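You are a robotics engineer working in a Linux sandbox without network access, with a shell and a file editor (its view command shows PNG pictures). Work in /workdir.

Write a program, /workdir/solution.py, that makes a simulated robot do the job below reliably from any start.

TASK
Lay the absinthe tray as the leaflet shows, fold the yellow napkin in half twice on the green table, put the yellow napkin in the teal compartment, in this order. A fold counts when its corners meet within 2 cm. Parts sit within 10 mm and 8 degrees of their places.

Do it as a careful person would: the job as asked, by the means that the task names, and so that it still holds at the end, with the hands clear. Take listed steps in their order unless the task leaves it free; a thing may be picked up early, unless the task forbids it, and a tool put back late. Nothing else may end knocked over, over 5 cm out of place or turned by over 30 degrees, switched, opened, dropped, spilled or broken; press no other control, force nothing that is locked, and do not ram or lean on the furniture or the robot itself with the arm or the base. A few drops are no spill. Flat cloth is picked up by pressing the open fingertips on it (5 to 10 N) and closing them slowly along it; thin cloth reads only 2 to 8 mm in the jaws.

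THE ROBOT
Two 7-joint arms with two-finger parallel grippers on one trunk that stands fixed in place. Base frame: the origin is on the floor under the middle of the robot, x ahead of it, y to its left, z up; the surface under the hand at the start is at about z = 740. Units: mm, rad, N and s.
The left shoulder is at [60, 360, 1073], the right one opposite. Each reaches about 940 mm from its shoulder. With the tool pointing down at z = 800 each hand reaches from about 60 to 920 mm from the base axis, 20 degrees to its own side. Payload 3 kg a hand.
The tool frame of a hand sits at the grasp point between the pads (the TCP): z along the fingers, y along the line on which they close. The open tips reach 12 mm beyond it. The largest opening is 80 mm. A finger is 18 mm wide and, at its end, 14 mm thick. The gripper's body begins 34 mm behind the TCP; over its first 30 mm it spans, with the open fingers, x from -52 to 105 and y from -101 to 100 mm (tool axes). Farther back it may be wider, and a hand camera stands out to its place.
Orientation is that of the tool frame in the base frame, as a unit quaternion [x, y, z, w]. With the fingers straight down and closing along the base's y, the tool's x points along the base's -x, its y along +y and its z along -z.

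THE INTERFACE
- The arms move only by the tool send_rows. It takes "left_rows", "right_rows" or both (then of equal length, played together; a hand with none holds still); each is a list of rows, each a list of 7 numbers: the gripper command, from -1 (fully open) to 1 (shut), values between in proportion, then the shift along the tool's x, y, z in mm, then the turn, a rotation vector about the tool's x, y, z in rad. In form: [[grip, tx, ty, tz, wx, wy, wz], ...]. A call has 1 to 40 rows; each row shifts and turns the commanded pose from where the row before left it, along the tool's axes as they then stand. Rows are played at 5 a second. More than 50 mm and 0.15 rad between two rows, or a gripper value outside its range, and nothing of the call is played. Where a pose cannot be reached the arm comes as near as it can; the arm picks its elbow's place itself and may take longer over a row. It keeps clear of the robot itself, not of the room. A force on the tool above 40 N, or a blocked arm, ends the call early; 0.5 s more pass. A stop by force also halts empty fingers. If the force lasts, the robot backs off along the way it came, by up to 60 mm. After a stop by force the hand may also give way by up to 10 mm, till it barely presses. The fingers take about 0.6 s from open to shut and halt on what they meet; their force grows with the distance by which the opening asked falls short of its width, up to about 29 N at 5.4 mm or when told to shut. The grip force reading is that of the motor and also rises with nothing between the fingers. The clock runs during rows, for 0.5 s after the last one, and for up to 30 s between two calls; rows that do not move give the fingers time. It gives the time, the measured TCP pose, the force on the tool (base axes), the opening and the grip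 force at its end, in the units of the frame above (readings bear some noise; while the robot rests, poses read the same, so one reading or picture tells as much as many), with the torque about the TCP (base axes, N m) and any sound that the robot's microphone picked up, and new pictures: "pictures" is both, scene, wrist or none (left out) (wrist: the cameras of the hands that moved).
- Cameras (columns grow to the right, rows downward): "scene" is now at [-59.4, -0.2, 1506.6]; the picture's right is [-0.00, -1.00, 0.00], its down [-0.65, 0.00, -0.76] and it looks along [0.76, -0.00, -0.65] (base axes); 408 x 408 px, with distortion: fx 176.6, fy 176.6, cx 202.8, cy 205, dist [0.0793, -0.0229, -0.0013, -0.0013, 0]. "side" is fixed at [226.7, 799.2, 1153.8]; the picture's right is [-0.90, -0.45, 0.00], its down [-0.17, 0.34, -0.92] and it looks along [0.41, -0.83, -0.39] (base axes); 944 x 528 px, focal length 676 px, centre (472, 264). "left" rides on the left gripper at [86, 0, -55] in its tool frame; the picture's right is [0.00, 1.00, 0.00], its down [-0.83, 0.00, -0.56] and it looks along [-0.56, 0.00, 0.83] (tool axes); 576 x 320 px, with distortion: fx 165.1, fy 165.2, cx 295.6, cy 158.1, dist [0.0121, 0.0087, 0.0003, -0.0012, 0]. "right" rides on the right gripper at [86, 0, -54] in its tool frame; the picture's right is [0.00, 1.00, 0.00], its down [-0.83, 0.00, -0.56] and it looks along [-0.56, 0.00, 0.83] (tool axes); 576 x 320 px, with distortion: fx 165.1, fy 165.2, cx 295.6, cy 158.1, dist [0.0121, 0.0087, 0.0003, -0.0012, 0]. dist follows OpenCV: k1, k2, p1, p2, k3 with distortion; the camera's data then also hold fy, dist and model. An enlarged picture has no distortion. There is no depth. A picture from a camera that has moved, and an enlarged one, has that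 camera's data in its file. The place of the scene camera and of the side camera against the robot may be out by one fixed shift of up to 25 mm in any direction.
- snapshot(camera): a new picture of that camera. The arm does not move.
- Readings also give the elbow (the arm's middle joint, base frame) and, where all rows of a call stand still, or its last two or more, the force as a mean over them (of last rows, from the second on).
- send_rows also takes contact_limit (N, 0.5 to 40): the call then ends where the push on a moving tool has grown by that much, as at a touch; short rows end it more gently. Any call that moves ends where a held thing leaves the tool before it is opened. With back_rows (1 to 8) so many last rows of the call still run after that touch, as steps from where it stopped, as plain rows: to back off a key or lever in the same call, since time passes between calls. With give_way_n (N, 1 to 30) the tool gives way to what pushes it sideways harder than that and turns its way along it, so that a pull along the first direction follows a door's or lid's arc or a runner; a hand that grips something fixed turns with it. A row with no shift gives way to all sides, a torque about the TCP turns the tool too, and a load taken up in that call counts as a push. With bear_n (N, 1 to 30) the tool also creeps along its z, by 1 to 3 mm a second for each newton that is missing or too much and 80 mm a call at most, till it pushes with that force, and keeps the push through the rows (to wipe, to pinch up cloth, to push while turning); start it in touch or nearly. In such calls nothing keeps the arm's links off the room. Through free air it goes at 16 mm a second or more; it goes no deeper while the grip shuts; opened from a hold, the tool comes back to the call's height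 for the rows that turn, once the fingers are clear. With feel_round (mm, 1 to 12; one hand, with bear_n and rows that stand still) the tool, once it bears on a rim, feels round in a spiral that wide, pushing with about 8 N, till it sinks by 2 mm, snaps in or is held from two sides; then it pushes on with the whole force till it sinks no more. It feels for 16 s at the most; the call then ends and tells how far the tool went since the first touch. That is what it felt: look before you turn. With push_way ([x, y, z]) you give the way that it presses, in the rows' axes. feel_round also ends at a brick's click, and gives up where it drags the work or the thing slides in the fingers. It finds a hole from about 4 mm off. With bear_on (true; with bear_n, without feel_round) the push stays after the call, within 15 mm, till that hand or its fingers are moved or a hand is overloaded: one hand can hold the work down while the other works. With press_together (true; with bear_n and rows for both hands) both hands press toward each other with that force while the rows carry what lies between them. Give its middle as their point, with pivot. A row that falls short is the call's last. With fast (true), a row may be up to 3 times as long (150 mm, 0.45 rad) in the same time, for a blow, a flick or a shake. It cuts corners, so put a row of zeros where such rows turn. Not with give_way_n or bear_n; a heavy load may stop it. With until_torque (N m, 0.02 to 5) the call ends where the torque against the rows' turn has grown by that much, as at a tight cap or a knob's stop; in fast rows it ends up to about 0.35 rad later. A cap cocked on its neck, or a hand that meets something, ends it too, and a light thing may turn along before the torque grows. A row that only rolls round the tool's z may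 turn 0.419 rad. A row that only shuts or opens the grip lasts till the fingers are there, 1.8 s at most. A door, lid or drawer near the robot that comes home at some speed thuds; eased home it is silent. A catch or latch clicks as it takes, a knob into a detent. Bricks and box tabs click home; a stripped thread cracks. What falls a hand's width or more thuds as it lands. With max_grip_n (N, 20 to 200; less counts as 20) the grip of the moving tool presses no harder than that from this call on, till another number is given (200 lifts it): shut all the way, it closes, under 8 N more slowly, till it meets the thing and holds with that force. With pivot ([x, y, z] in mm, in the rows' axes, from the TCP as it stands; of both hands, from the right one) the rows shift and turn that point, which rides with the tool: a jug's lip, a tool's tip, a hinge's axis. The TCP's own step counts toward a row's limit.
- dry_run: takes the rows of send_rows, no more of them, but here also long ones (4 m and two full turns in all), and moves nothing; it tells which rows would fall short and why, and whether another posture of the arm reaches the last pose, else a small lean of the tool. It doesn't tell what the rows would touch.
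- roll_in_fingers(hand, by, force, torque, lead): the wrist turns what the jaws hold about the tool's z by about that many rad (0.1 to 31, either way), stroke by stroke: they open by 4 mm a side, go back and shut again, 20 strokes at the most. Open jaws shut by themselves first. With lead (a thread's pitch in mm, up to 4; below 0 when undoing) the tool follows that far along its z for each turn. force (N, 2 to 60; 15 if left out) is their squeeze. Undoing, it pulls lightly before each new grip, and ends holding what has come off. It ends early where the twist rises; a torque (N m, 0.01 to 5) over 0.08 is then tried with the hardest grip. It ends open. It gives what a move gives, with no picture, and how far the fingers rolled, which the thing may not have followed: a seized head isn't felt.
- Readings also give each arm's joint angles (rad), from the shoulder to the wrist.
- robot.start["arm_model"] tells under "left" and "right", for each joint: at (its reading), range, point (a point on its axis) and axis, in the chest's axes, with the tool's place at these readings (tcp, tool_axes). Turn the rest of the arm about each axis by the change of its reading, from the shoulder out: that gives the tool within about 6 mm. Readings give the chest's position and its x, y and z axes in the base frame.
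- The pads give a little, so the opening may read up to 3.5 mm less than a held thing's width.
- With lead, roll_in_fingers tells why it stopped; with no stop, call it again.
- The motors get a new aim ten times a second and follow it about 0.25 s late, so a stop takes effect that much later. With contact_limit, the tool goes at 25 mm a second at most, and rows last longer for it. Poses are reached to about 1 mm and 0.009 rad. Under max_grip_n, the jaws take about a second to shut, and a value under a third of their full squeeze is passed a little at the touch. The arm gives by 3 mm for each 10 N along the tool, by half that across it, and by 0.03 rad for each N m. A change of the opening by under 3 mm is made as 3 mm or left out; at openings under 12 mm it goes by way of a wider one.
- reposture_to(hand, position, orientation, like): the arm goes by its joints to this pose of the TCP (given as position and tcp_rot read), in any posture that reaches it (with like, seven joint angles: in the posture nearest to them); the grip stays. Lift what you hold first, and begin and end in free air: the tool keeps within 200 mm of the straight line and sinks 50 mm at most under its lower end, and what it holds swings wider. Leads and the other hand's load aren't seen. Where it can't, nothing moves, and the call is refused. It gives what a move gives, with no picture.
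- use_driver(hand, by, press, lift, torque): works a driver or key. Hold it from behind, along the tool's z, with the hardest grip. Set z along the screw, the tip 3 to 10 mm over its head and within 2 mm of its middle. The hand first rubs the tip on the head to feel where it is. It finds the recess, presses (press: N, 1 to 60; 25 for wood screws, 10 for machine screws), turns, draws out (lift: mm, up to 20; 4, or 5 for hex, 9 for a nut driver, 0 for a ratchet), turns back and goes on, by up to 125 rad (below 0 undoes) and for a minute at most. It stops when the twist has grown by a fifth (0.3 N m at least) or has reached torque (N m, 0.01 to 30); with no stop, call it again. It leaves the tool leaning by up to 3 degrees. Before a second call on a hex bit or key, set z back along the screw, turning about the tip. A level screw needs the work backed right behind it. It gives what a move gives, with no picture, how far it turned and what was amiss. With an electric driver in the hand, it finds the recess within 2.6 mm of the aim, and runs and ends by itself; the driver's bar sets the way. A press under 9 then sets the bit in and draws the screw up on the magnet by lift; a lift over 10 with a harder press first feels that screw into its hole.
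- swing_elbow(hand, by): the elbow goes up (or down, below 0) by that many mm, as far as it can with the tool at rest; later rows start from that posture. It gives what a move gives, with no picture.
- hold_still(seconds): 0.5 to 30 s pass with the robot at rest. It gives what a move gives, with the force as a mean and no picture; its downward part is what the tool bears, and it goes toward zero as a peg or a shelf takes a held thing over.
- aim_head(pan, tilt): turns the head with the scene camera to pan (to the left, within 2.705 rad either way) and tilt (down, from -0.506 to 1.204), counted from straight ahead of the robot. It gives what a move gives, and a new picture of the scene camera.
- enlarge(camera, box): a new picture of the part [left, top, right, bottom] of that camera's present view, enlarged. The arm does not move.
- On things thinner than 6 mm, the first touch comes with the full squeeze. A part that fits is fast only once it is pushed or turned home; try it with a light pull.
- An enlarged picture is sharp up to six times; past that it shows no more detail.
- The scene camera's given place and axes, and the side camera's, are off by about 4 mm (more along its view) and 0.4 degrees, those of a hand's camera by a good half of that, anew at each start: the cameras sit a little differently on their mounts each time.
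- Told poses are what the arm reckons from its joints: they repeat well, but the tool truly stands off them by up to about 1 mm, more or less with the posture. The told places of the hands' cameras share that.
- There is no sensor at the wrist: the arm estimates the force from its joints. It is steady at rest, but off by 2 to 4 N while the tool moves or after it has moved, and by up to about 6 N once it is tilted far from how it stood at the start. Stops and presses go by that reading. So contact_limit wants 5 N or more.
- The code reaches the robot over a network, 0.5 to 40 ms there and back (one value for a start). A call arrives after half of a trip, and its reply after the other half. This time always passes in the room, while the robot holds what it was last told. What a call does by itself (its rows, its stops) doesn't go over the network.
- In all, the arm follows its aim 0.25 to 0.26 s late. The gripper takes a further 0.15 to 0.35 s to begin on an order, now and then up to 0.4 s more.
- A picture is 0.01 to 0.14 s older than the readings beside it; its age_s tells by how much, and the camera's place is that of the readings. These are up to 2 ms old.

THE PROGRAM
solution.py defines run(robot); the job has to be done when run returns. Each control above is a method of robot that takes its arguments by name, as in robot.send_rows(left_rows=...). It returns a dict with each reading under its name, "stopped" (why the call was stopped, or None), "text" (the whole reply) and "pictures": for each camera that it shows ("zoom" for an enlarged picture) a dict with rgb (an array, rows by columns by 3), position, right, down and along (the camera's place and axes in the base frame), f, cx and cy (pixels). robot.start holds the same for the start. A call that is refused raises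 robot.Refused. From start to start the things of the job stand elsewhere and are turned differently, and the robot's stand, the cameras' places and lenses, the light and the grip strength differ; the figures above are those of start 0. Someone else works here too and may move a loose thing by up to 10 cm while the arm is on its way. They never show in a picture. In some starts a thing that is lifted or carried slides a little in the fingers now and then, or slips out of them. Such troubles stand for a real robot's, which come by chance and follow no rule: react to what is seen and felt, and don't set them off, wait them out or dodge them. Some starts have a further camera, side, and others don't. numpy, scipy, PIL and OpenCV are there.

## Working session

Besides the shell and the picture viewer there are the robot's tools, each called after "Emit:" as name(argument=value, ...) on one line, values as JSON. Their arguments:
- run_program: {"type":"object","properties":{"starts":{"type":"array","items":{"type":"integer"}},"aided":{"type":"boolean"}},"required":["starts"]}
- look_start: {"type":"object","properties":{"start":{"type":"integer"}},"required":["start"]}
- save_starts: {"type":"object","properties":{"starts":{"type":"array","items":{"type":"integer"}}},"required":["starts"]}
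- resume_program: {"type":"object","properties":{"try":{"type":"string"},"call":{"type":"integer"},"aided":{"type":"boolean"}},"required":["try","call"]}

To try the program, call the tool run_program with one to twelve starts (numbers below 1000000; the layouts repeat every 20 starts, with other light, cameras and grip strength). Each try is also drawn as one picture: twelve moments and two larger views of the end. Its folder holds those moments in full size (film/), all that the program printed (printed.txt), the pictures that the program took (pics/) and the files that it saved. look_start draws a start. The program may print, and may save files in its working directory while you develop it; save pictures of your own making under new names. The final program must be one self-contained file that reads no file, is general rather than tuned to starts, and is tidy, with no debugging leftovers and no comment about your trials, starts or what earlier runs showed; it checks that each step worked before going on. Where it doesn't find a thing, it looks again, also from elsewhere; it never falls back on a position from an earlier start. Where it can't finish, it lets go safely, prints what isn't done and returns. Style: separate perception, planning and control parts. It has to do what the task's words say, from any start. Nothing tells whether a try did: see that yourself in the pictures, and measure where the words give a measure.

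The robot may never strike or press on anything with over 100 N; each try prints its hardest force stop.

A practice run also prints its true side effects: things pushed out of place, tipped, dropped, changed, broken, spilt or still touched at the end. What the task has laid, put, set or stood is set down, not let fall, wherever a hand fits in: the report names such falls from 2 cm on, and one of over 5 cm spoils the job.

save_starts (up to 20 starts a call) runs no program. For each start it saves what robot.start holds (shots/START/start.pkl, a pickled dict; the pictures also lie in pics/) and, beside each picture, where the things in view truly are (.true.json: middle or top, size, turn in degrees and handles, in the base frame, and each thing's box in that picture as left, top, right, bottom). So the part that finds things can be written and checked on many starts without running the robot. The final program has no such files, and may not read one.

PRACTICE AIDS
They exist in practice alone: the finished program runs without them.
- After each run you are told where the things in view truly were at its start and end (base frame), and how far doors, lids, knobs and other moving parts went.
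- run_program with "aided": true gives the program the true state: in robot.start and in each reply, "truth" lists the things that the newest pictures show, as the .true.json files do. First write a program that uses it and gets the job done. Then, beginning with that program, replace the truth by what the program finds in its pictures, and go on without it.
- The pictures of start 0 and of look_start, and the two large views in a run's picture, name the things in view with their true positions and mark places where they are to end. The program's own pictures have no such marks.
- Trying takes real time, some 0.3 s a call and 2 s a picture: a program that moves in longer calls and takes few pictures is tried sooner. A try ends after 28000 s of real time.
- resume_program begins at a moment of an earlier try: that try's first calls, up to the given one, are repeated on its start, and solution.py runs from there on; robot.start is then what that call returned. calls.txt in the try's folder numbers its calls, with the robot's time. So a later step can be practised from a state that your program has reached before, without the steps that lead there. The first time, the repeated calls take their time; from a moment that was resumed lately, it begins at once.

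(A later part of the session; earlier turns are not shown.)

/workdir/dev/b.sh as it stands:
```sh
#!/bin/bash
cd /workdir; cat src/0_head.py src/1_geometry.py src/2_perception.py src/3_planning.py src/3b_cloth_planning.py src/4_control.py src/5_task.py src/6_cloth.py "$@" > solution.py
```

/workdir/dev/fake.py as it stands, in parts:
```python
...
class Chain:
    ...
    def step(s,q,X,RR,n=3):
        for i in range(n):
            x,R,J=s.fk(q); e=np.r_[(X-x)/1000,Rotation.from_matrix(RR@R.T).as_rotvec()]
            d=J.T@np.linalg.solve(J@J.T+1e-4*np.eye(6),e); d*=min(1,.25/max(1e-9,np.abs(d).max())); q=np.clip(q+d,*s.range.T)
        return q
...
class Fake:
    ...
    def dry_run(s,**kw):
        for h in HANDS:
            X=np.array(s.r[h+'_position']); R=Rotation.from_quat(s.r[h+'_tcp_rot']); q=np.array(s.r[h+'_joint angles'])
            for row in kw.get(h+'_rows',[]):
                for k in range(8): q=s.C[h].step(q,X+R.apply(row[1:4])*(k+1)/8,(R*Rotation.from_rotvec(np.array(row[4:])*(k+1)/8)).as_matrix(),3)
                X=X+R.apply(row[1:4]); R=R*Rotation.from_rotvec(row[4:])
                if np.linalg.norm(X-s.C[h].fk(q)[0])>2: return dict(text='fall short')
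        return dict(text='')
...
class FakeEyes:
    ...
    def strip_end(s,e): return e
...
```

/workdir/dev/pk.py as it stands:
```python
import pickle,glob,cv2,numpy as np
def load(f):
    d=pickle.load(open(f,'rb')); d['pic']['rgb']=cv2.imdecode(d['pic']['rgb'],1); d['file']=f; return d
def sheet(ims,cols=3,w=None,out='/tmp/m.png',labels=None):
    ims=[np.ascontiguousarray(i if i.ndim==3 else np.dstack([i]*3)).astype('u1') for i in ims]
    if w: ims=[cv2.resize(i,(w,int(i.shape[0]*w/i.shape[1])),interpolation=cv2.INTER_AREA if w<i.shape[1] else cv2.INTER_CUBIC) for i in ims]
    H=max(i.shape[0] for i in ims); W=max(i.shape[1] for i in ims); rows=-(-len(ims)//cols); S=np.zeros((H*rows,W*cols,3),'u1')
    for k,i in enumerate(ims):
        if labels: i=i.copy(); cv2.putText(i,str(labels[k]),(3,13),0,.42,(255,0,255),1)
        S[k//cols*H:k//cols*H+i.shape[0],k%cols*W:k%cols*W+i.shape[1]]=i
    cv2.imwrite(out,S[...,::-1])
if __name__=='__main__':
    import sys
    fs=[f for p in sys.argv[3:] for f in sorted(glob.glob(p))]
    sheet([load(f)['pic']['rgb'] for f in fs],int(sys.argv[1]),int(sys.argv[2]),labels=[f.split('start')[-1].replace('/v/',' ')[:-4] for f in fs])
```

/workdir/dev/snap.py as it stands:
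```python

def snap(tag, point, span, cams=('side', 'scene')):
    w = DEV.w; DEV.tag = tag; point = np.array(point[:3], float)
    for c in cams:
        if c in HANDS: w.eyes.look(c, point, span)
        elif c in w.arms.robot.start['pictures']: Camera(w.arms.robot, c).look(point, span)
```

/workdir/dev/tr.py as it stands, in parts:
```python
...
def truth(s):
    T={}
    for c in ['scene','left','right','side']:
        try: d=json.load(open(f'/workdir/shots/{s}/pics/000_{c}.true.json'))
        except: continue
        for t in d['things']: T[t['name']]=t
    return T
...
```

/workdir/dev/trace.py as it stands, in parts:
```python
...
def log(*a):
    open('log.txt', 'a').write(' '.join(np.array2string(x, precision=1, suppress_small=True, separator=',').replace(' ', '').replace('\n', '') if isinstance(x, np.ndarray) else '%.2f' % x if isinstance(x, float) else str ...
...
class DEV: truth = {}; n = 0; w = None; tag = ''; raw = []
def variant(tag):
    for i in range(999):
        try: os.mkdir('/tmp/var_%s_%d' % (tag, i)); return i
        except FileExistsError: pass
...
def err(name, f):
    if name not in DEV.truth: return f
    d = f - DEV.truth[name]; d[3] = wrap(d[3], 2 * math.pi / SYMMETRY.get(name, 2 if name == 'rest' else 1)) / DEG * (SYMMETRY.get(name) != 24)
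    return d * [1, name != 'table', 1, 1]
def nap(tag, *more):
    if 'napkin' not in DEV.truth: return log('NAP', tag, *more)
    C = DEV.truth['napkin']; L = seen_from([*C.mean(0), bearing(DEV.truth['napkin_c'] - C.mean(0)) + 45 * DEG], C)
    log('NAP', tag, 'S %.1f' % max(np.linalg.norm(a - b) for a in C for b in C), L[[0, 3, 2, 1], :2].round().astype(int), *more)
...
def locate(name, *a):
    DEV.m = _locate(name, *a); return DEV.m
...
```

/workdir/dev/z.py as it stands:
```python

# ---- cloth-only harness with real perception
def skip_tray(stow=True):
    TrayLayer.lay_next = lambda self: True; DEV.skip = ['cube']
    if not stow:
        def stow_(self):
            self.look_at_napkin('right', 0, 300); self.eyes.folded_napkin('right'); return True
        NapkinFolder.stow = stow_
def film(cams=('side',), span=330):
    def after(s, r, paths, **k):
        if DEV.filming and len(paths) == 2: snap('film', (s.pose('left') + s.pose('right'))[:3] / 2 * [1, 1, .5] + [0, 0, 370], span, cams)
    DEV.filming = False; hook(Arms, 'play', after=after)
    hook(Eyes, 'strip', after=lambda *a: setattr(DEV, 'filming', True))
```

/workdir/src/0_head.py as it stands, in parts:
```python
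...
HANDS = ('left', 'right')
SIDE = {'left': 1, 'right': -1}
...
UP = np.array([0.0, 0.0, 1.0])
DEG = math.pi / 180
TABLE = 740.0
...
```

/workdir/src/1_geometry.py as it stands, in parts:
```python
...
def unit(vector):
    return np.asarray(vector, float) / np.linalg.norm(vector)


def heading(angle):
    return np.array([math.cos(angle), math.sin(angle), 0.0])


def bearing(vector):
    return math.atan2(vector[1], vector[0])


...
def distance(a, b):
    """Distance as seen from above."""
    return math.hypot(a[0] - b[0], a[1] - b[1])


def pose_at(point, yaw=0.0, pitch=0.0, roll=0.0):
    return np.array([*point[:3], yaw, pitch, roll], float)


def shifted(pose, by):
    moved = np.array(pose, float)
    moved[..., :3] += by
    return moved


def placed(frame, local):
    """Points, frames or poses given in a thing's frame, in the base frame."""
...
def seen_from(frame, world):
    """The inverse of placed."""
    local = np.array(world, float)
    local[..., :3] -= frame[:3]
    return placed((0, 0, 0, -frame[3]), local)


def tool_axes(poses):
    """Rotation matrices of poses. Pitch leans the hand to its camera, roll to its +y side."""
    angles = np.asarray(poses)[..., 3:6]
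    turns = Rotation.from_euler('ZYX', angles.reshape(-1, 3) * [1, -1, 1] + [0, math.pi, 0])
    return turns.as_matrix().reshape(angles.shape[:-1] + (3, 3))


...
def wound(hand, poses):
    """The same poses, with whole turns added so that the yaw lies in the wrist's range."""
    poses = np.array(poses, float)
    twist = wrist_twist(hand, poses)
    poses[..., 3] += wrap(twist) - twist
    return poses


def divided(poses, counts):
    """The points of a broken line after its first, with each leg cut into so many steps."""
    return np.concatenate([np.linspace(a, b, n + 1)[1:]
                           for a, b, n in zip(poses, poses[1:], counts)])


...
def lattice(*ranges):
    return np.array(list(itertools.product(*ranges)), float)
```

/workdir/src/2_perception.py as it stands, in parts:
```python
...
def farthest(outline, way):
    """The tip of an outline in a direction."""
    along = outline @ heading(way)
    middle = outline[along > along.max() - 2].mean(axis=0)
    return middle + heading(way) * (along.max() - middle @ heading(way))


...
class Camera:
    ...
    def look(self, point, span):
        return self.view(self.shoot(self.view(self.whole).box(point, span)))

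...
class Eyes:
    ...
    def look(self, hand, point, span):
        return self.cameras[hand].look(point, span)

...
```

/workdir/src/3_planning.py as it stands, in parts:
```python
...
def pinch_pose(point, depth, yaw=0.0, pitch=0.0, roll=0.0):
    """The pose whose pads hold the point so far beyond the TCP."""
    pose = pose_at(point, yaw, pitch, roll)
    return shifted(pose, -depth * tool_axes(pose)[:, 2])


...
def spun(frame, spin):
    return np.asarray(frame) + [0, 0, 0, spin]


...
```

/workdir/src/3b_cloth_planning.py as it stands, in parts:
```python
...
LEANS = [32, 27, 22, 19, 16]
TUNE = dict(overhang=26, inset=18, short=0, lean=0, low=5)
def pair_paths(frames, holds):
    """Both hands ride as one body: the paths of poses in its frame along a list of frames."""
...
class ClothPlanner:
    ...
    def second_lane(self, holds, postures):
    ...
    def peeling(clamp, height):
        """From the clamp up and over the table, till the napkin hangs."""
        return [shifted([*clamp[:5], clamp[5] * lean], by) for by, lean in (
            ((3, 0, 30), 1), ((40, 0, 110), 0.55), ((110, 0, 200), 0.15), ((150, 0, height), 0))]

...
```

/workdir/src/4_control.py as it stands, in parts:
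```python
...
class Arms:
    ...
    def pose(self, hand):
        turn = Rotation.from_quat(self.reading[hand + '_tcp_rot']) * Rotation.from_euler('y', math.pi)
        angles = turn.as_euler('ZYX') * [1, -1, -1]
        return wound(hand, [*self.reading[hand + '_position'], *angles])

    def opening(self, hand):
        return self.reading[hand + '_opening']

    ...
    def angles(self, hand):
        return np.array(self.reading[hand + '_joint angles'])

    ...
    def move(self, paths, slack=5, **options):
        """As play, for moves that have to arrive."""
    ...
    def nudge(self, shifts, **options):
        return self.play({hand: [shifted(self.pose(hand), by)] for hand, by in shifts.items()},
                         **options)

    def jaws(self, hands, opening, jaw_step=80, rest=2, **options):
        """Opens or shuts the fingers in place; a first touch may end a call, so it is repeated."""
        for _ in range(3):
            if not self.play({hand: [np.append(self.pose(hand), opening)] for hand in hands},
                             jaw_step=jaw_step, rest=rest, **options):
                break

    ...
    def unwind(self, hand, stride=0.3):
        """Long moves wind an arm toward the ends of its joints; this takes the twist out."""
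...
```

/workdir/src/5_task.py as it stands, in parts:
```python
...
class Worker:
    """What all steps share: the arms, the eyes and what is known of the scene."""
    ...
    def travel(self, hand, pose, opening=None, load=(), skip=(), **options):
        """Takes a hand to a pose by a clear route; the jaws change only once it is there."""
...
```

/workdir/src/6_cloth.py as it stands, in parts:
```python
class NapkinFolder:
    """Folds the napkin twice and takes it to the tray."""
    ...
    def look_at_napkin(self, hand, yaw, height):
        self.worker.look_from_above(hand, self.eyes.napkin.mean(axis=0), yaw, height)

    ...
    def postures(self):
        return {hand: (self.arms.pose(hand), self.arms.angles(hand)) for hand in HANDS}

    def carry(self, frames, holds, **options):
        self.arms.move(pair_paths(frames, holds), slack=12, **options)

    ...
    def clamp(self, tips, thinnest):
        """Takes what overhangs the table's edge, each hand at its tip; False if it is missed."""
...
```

```bash
cd /workdir; cat > dev/z3.py <<'E'
REPLAY = ('/workdir/runs/073_start585', 50)
def dry(arms, paths):
    rows = {h + '_rows': arms.rows(np.array([np.append(arms.pose(h), 0), *[np.append(q, 0) for q in p]])) for h, p in paths.items()}
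    return arms.robot.dry_run(**rows)['text'][:300].replace('\n', ' ')
def fold_second(self):
    arms, planner = self.arms, self.planner
    self.look_at_napkin('left', 0, 330)
    strip, width = self.eyes.strip('left')
    tips = {hand: placed(strip, (0, side * (width / 2 - TUNE['inset']), 0)) for hand, side in SIDE.items()}
    for hand, side in SIDE.items():
        self.worker.travel(hand, pose_at((strip[0] + 60, tips[hand][1] + 25 * side, TABLE + 170), -side * math.pi / 2), 80)
    self.clamp(tips, 1.0)
    arms.move({hand: planner.peeling(arms.pose(hand), 300) for hand in HANDS}, step=15, rest=2, slack=15)
    DEV.filming = False
    for pitch in (0, 5, 10, 14):
        ps = {}
        for h in HANDS:
            p = arms.pose(h); ps[h] = [pinch_pose(p[:3] + 3 * tool_axes(p)[:, 2], 3, p[3], pitch * DEG, 0)]
        arms.move(ps, turn=0.03, rest=2)
        for h in HANDS: arms.unwind(h, stride=0.15)
        frame, holds = self.holds(0); end = planner.second_lane(holds, self.postures())
        log('pitch', pitch, arms.angles('left'), arms.angles('right'), holds['left'], holds['right'])
        for way in (30, 37, 45):
            for y in (-100, -40, 40):
                e = np.array([end[0], y, end[2], way * DEG])
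                path = [frame, *placed(e, [*planner.SECOND_LAYING, *planner.TURNING_OVER, (20, 0, 5, 0)])]
                path = divided(np.array(path), [3, 1, 1, 1, 1, 1, 1, 1])
                log(' ', way, y, dry(arms, pair_paths(path, holds)))
        snap('hang', (frame[:3] - UP * 120), 380, ('side', 'scene'))
    DEV.filming = True
    laying = placed(end, planner.SECOND_LAYING)
    self.carry(laying[:1], holds, step=20, turn=0.07, rest=3)
    for f in laying[1:]: self.carry([f], holds, step=20)
    end = self.eyes.strip_end(end)
    for f in placed(end, planner.TURNING_OVER): self.carry([f], holds, step=15)
    end = self.eyes.strip_end(end)
    flap = self.scene['table'][0] - strip[0] - 6 + TUNE['short']
    self.carry(placed(end, [(flap + 8, 0, 30, 0), (flap, 0, TUNE['low'], 0)]), holds, step=10)
    arms.jaws(HANDS, 70, jaw_step=15, rest=2)
    arms.nudge({hand: UP * 60 for hand in HANDS}, step=15)
    arms.nudge({hand: UP * 120 for hand in HANDS})
    self.eyes.napkin = placed(end, lattice((0, 150), (-75, 75), (-10,)))
    return True
NapkinFolder.fold_second = fold_second
def setup():
    skip_tray(False); film(); LEANS[:] = [32, 16]; Worker.persist = lambda s, step, tries: step()
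E
bash dev/b.sh dev/trace.py dev/snap.py dev/z.py dev/z3.py
```

```text
(no output)
```

Emit:
resume_program(try="073_start585", call=50, aided=true)

```text
start 585: the program ran to its end; ended at 196 s after 92 calls; force stops 0; side effects: none; picture: runs/074_start585/film.png
truly, at the start (base frame, mm): walnut serving tray middle [605.0, -377.0, 751.0], turned -17.0 degrees; corked water carafe middle [696.0, 284.0, 794.0], turned -79.0 degrees; green-rimmed saucer middle [504.0, 263.0, 749.0], turned -80.0 degrees; absinthe glass middle [518.0, 469.0, 803.0], turned -133.0 degrees; slotted spoon middle [601.0, 375.0, 760.0], turned 180.0 degrees; sugar cube middle [718.0, 182.0, 748.0], turned 168.0 degrees; yellow napkin middle [650.0, 3.0, 740.0], its own corners [[483.0, 149.0, 741.0], [504.0, -153.0, 741.0], [808.0, -137.0, 741.0], [786.0, 165.0, 741.0]], 100% lying open; green table top [770.0, 0.0, 740.0], turned -90.0 degrees; teal compartment top [586.0, -440.0, 746.0], turned -17.0 degrees; spoon rest middle [620.0, 375.0, 749.0], turned -90.0 degrees
truly, at the end (base frame, mm): walnut serving tray middle [605.0, -377.0, 751.0], turned -17.0 degrees; corked water carafe middle [696.0, 284.0, 794.0], turned -79.0 degrees; green-rimmed saucer middle [504.0, 263.0, 749.0], turned -80.0 degrees; absinthe glass middle [518.0, 469.0, 803.0], turned -133.0 degrees; slotted spoon middle [601.0, 375.0, 760.0], turned 180.0 degrees; sugar cube middle [718.0, 182.0, 748.0], turned 168.0 degrees; yellow napkin middle [525.0, -9.0, 746.0], its own corners [[427.0, 2.0, 741.0], [485.0, 57.0, 747.0], [477.0, 52.0, 749.0], [438.0, -18.0, 741.0]], 23% lying open; green table top [770.0, 0.0, 740.0], turned -90.0 degrees; teal compartment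 top [586.0, -440.0, 746.0], turned -17.0 degrees; leaflet middle [938.0, -11.0, 873.0], turned -84.0 degrees; spoon rest middle [620.0, 375.0, 749.0], turned -90.0 degrees
```

```bash
cd /workdir; sed -n '/NAP clamp/,$p' runs/074_start585/log.txt | cut -c1-230; ls runs/074*/v | tail -28 | tr '\n' ' '; python3 dev/pk.py 4 400 'runs/074_start585/v/01[6-9]*.pkl' 'runs/074_start585/v/0[2-9]*.pkl'
```

```text
NAP clamp True 2.30 2.30 lean 32 F [1.,0.2,9.6] #48
  STOP left None [1.7,-1.6,-4.2] [555.8,46.4,1054.9,-1.6,-0.,0.] [-0.7,0.5,1.4,1.9,-0.6,1.2,-0.6] [] #49
  STOP right None [2.8,1.7,-4.7] [556.4,-61.2,1054.2,1.6,-0.,-0.] [0.3,0.1,0.2,2.,-0.,1.1,-1.] [] #49
  REFUSED reposture left [555.9,46.5,1054.8,-1.6,0.,-0.] #52
  REFUSED reposture right [556.3,-61.3,1054.2,1.6,-0.,-0.] #53
LANE F 414.76 [504.8,-40.] cpu 0.4 #53
pitch 0 [-0.7,0.5,1.4,1.9,-0.6,1.2,-0.6] [0.3,0.1,0.2,2.,-0.,1.1,-1.] [-0.2,53.9,0.3,-1.6,0.,-0.] [0.2,-53.9,-0.3,1.6,-0.,-0.] #53
  30 -100 left hand would fall short: row 3, 4, 5 (row 3: the arm would meet the other arm; short by 44.0 mm and 0.14 rad; another posture of the arm reaches the last pose) #54
  30 -40 left hand would fall short: row 3, 4 (row 3: the arm would meet the other arm; short by 15.0 mm and 0.07 rad; another posture of the arm reaches the last pose) #55
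  30 40 every row is in reach #56
  37 -100 left hand would fall short: row 2, 3, 4 (row 2: the arm would meet the other arm; short by 14.0 mm and 0.052 rad; another posture of the arm reaches the last pose) #57
  37 -40 left hand would fall short: row 3, 4, 5 (row 3: the arm would meet the other arm; short by 37.0 mm and 0.192 rad; another posture of the arm reaches the last pose) #58
  37 40 left hand would fall short: row 3, 4, 5 (row 3: the arm would meet the other arm; short by 14.0 mm and 0.087 rad; another posture of the arm reaches the last pose) #59
  45 -100 left hand would fall short: row 2, 3, 4, 5 (row 2: the arm would meet the other arm; short by 24.0 mm and 0.105 rad; another posture of the arm reaches the last pose) #60
  45 -40 left hand would fall short: row 2, 3, 4, 5 (row 2: the arm would meet the other arm; short by 14.0 mm and 0.087 rad; another posture of the arm reaches the last pose) #61
  45 40 left hand would fall short: row 3 (row 3: the arm would meet the other arm; short by 34.0 mm and 0.262 rad; another posture of the arm reaches the last pose) #62
  REFUSED reposture left [555.7,46.5,1054.8,-1.6,0.1,0.] #68
LANE F 414.76 [504.8,-40.] cpu 0.4 #69
pitch 5 [-0.6,0.3,1.2,2.,-0.2,1.,-0.9] [0.5,0.1,0.,2.,0.1,1.,-1.1] [-0.5,54.,0.1,-1.6,0.1,0.] [0.6,-54.,-0.1,1.6,0.1,0.] #69
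  30 -100 left hand would fall short: row 3, 4 (row 3: the arm would meet the other arm; short by 17.0 mm and 0.052 rad; another posture of the arm reaches the last pose) #70
  30 -40 left hand would fall short: row 10 (row 10: the arm would meet the other arm; short by 63.0 mm and 0.0 rad; another posture of the arm reaches the last pose) #71
  30 40 every row is in reach #72
  37 -100 left hand would fall short: row 3, 4 (row 3: the arm would meet the other arm; short by 44.0 mm and 0.175 rad; another posture of the arm reaches the last pose) #73
  37 -40 left hand would fall short: row 3, 4 (row 3: the arm would meet the other arm; short by 18.0 mm and 0.087 rad; another posture of the arm reaches the last pose) #74
  37 40 every row is in reach #75
  45 -100 left hand would fall short: row 2, 3, 4 (row 2: the arm would meet the other arm; short by 12.0 mm and 0.052 rad; another posture of the arm reaches the last pose) #76
  45 -40 right hand would fall short: row 6 (row 6: the arm would meet the other arm; short by 33.0 mm and 0.0 rad; another posture of the arm reaches the last pose) #77
  45 40 left hand would fall short: row 3 (row 3: the arm would meet the other arm; short by 22.0 mm and 0.157 rad; another posture of the arm reaches the last pose) #78
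  REFUSED reposture left [555.8,46.6,1055.2,-1.6,0.2,0.] #88
LANE F 414.76 [504.8,-40.] cpu 0.4 #88
pitch 10 [0.3,0.1,0.3,2.,0.2,0.9,-1.1] [0.5,0.1,0.,2.1,0.2,0.9,-1.2] [-0.3,54.4,0.5,-1.6,0.2,0.] [0.3,-54.4,-0.5,1.6,0.2,0.] #88
  30 -100 left hand would fall short: row 9, 10 (row 9: the arm would meet the other arm; short by 38.0 mm and 0.0 rad; another posture of the arm reaches the last pose) #89
  30 -40 every row is in reach #90
  30 40 every row is in reach #91
  37 -100 left hand would fall short: row 3, 4 (row 3: the arm would meet the other arm; short by 16.0 mm and 0.07 rad; another posture of the arm reaches the last pose) #92
  37 -40 left hand would fall short: row 10 (row 10: the arm would meet the other arm; short by 64.0 mm and 0.0 rad; another posture of the arm reaches the last pose) #93
  37 40 every row is in reach #94
  45 -100 left hand would fall short: row 3, 4 (row 3: the arm would meet the other arm; short by 44.0 mm and 0.209 rad; another posture of the arm reaches the last pose) #95
  45 -40 left hand would fall short: row 3, 4 (row 3: the arm would meet the other arm; short by 19.0 mm and 0.122 rad; another posture of the arm reaches the last pose) #96
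  45 40 every row is in reach #97
LANE F 414.76 [504.8,-40.] cpu 0.4 #101
pitch 14 [0.3,0.1,0.3,2.1,0.2,0.9,-1.2] [0.5,0.1,0.,2.1,0.3,0.9,-1.2] [-0.2,54.5,0.4,-1.6,0.2,-0.] [0.2,-54.5,-0.4,1.6,0.2,-0.] #101
  30 -100 every row is in reach #102
  30 -40 every row is in reach #103
  30 40 every row is in reach #104
  37 -100 every row is in reach #105
  37 -40 every row is in reach #106
  37 40 every row is in reach #107
  45 -100 every row is in reach #108
  45 -40 every row is in reach #109
  45 40 every row is in reach #110
NAP B [-16.2,11.2] -3.6 w 143.3 [[-1,74,-12],[-6,48,-12],[183,72,144],[183,77,139]] #122
NAP B [6.,1.2] 4.3 w 144.1 [[-2,73,-12],[-8,48,-12],[48,66,83],[50,70,78]] #130
  STOP left None [1.6,-1.2,5.5] [469.2,16.3,763.9,-0.8,0.3,-0.] [0.6,0.6,0.,2.4,-0.1,-0.,0.] [] #131
  STOP left None [-0.4,0.7,-6.8] [468.5,16.9,818.4,-0.8,0.2,-0.] [0.6,0.4,0.1,2.4,-0.1,0.1,0.] [] #135
NAP folded S 88.7 [[-35,-10],[-32,-33],[29,20],[38,22]] #142
012_film.pkl 013_film.pkl 014_film.pkl 015_film.pkl 016_hang.pkl 017_hang.pkl 018_hang.pkl 019_hang.pkl 020_hang.pkl 021_hang.pkl 022_hang.pkl 023_hang.pkl 024_film.pkl 025_film.pkl 026_film.pkl 027_film.pkl 028_B.pkl 029_B.pkl 030_film.pkl 031_film.pkl 032_film.pkl 033_B.pkl 034_B.pkl 035_film.pkl 036_film.pkl 037_film.pkl 038_film.pkl 039_folded.pkl 
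```

View /tmp/m.png

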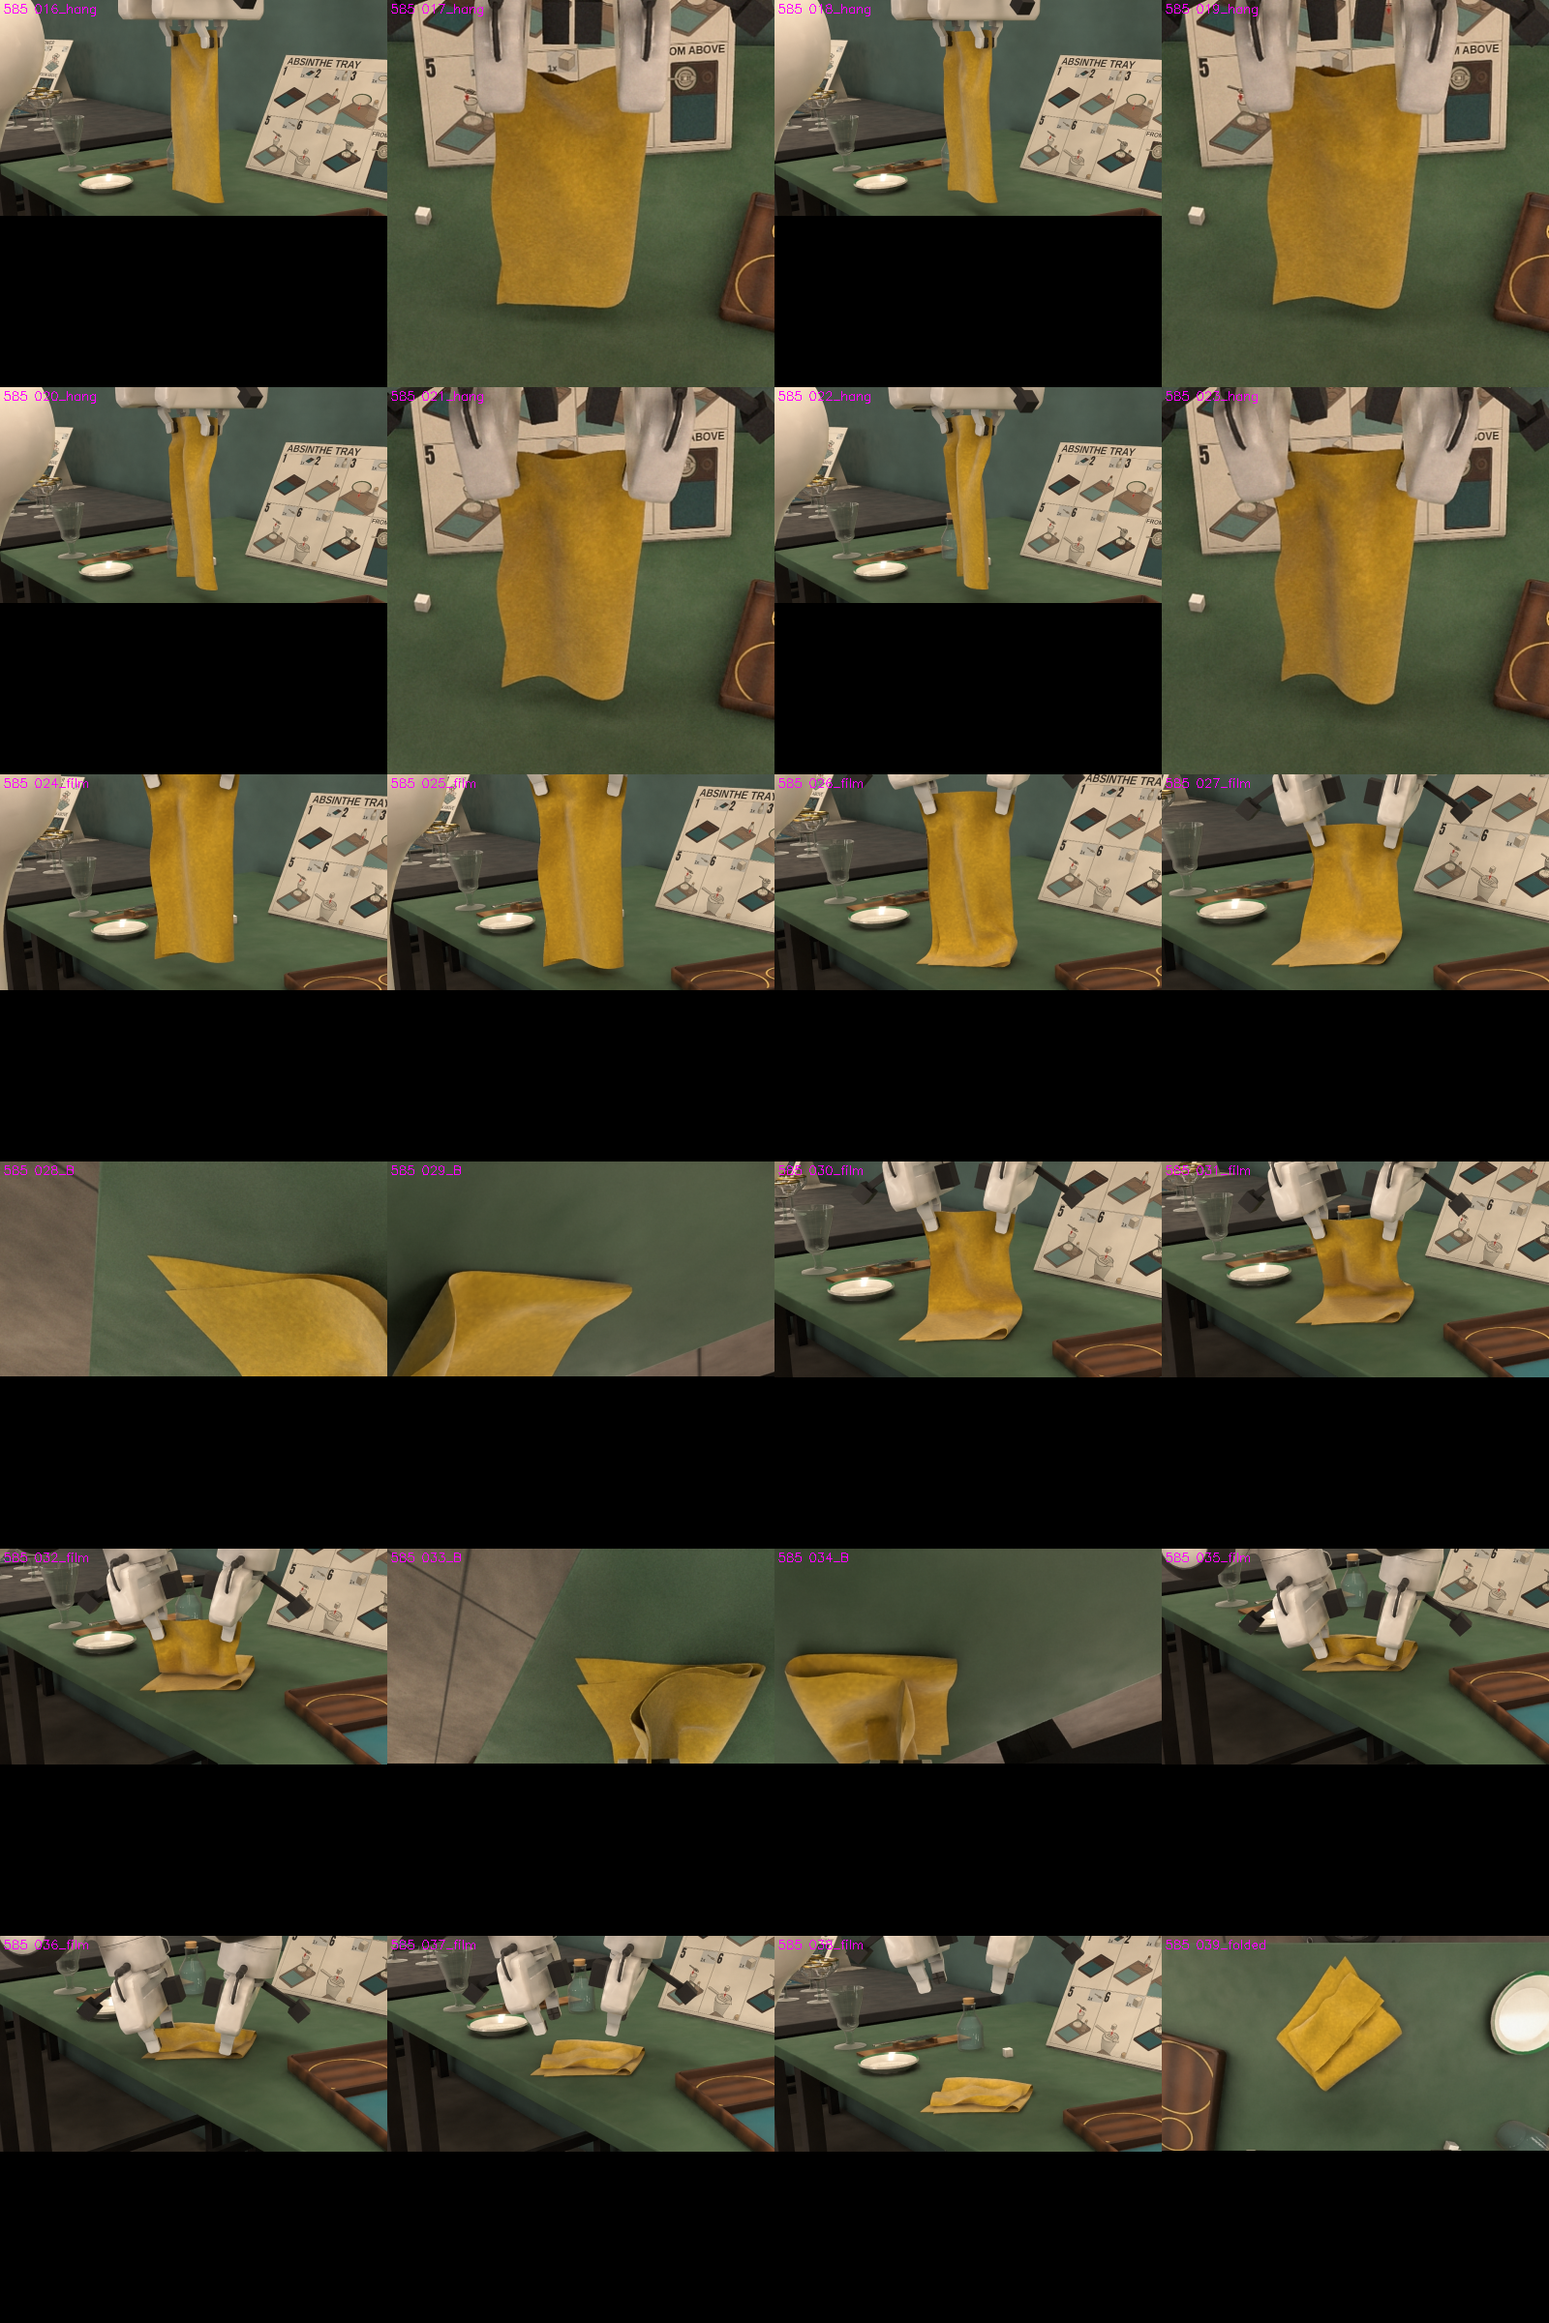

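```bash
cd /workdir; cp -r src old/src_z; cat > dev/z4.py <<'E'
def hands_at(frame, half, waypoints, pitch=0):
    paths = {}
    for hand, side in SIDE.items():
        paths[hand] = [wound(hand, placed(frame, pinch_pose((x, y + side * half, z), 12, -side * math.pi / 2, pitch, -side * lean * DEG))) for x, y, z, lean in waypoints]
    return paths
def take_end(self):
    arms = self.arms
    self.look_at_napkin('left', 0, 330)
    strip, width = self.eyes.strip('left')
    tips = {hand: placed(strip, (0, side * (width / 2 - 9), 0)) for hand, side in SIDE.items()}
    for hand, side in SIDE.items():
        self.worker.travel(hand, pose_at((strip[0] + 60, tips[hand][1] + 25 * side, TABLE + 170), -side * math.pi / 2), 80)
    self.scene['table'] = locate('table', [self.eyes.look(h, tips[h] + [20, 60 * SIDE[h], 0], 200) for h in HANDS], self.scene['table'], (12, 0), 0).frame
    log('NAP front', err('table', self.scene['table'])[0], 'hang', self.scene['table'][0] - strip[0])
    self.clamp(tips, 1.0)
    return strip, width / 2 - 9, self.scene['table'][0] - strip[0] - 6 - 4
def truth_in(tag, frame, point, span=330):
    snap(tag, point, span, ('side',))
    if 'napkin' in DEV.truth: log('NAP', tag, seen_from(frame, DEV.truth['napkin'])[[0, 3, 2, 1]].round().astype(int), DEV.w.arms.angles('left'))
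def end_of(self, expected, sign):
    corners = {}
    DEV.tag = 'B'
    for hand, side in SIDE.items():
        corners[hand] = farthest(self.eyes.outline(hand, placed(expected, (0, 76 * side, 2)), 150), expected[3] + side * (90 - 45 * sign) * DEG)
    middle = (corners['left'] + corners['right']) / 2
    r = np.array([*middle[:2], TABLE, bearing(corners['left'] - corners['right']) - math.pi / 2])
    log('NAP B', seen_from(expected, r)[:2], '%.1f' % ((r[3] - expected[3]) / DEG), 'w %.1f' % distance(*corners.values()), seen_from(r, DEV.truth['napkin'])[[0, 3, 2, 1]].round().astype(int))
    return r
def fold_over(self):
    arms = self.arms
    strip, half, flap = take_end(self)
    pull = np.clip(self.scene['table'][0] - 340, 0, 100) * DEV.pull
    end = np.array([*placed(strip, (303 - pull, 0, 0))[:2], TABLE, strip[3]]); mid = placed(end, (-130, 0, 40))
    if pull: arms.move(hands_at(end, half, [(flap - 303 + pull - 10, 0, 20, 15), (flap - 303 + 12, 0, 75, 10)]), step=12, rest=1, slack=10)
    else: arms.move(hands_at(end, half, [(-270, 0, 35, 18)]), step=12, slack=10)
    truth_in('a', end, mid)
    arms.move(hands_at(end, half, [(-225, 0, 80, 10), (-160, 0, 92, 0)]), step=15, slack=10); truth_in('b', end, mid)
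    arms.move(hands_at(end, half, [(-90, 0, 75, -6)]), step=15, rest=1, slack=10); truth_in('c', end, mid)
    end = end_of(self, end, 1)
    arms.move(hands_at(end, half, [(-flap - 20, 0, 40, -10), (-flap, 0, 8, -12)]), step=10, rest=1, slack=10); truth_in('d', end, mid, 250)
    arms.jaws(HANDS, 70, jaw_step=15, rest=2); truth_in('e', end, mid, 250)
    arms.nudge({hand: UP * 60 for hand in HANDS}, step=15)
    arms.nudge({hand: UP * 120 + [-40, 40 * SIDE[hand], 0] for hand in HANDS}); truth_in('f', end, mid, 250)
    self.eyes.napkin = placed(end, lattice((0, -150), (-75, 75), (3,)))
    return True
def folded(self, hand, way):
    self.look_at_napkin(hand, 0, 300); DEV.tag = 'folded'
    outline = self.eyes.outline(hand, self.eyes.napkin.mean(axis=0), 330); nap('folded')
    loose = farthest(outline, way)
    frame = np.append(loose, bearing(outline.mean(axis=0) - loose))
    local = seen_from(frame, outline)
    cuts = [local[np.abs(local[:, 0] - x) < 3, 1] for x in (130, 145, 160)]
    left, right = np.mean([(cut.max(), cut.min()) for cut in cuts], axis=0)
    return loose, placed(frame, (145 + (left - right) / 2, (left + right) / 2, 0))
def turn(self):
    arms, hand = self.arms, 'left'
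    loose, closed = folded(self, hand, 45 * DEG)
    back = unit(closed - loose); pose = pose_at((*closed[:2], TABLE + 13.5), bearing(back))
    self.worker.travel(hand, shifted(pose, 8 * back + UP * 50), 44)
    arms.move({hand: [shifted(pose, 8 * back + UP * 8)]}, step=25)
    arms.move({hand: [shifted(pose, 8 * back), shifted(pose, -15 * back)]}, step=4)
    pivot = np.array([*placed(pose[:4], (-106, 0, 0))[:2] + DEV.R * heading(bearing(back) + (225 - DEV.tilt) * DEG)[:2], TABLE, 0])
    if DEV.pinch: arms.jaws([hand], 0, jaw_step=8); log('pinch', arms.opening(hand))
    held = seen_from(pivot, shifted(pose, -15 * back)); total = -bearing(back)
    truth_in('t', pivot, pivot[:3], 300)
    for a, b in ((0, 1 / 3), (1 / 3, 2 / 3), (2 / 3, 1)):
        arms.move({hand: [wound(hand, placed(spun(pivot, t * total), held)) for t in np.linspace(a, b, 13)[1:]]}, step=12, slack=10)
        truth_in('t', spun(pivot, b * total), pivot[:3], 300); nap('turning')
    if DEV.pinch: arms.jaws([hand], 44, jaw_step=8)
    p = arms.pose(hand); arms.move({hand: [shifted(p, (15, 0, 0)), shifted(p, (15, 0, 100))]}, step=20)
    self.eyes.napkin = np.array([p[:3] - [90, 0, 10]])
    loose, closed = folded(self, hand, math.pi); log('NAP diag', bearing(closed - loose) / DEG)
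    return True
def fold_z(self):
    arms, planner = self.arms, self.planner
    strip, half, flap = take_end(self)
    arms.move({hand: planner.peeling(arms.pose(hand), 300) for hand in HANDS}, step=15, rest=2, slack=15)
    end = np.array([self.scene['table'][0] + 70, strip[1], TABLE, 0]); mid = placed(end, (80, 0, 100))
    for k, sw in enumerate(DEV.swerves):
        if k: arms.move(hands_at(end, half, [(60, 0, 240, 0), (-10, -sw, 300, 0)]), step=25, slack=10)
        arms.move(hands_at(end, half, [(-30, -sw, 300, 0)]), step=20, rest=3, slack=10)
        if not k: truth_in('hang', end, mid)
        arms.move(hands_at(end, half, [(-30, -sw, 282, 0), (30, 0, 228, 0), (170, 0, 130, 0)]), step=20, slack=10); truth_in('land%d' % sw, end, mid)
    arms.move(hands_at(end, half, [(225, 0, 70, 10)]), step=15, rest=1, slack=10)
    end = end_of(self, end, -1)
    arms.move(hands_at(end, half, [(160, 0, 88, 10), (90, 0, 72, 15)]), step=15, rest=1, slack=10); truth_in('c', end, mid)
    arms.move(hands_at(end, half, [(flap + 20, 0, 40, 20), (flap, 0, 8, 22)]), step=10, rest=1, slack=10); truth_in('d', end, mid, 250)
    arms.jaws(HANDS, 70, jaw_step=15, rest=2)
    arms.nudge({hand: UP * 60 for hand in HANDS}, step=15)
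    arms.nudge({hand: UP * 120 + [0, 40 * SIDE[hand], 0] for hand in HANDS}); truth_in('f', end, mid, 250); nap('folded')
    return True
def setup():
    skip_tray(); v = variant('z4'); Worker.persist = lambda s, step, tries: step() or step(); LEANS[:] = [27, 22, 16]; TUNE['overhang'] = 22
    if v % 3 == 2:
        DEV.swerves = [(0, 20, -20, 0), (0, -20, 20, 0)][v // 3 % 2]; NapkinFolder.fold_second = fold_z; NapkinFolder.stow = lambda s: True; log('VARIANT Z', DEV.swerves)
    else:
        DEV.pull, DEV.pinch, DEV.R, DEV.tilt = [(1, 0, 60, 10), (1, 1, 32, 45), 0, (1, 0, 45, 25), (0.6, 0, 75, 0)][v % 6]
        NapkinFolder.fold_second = fold_over; NapkinFolder.stow = turn; log('VARIANT A', DEV.pull, DEV.pinch, DEV.R, DEV.tilt)
E
bash dev/b.sh dev/trace.py dev/snap.py dev/z.py dev/z4.py; python3 -c "import solution"
```

```text
(no output)
```

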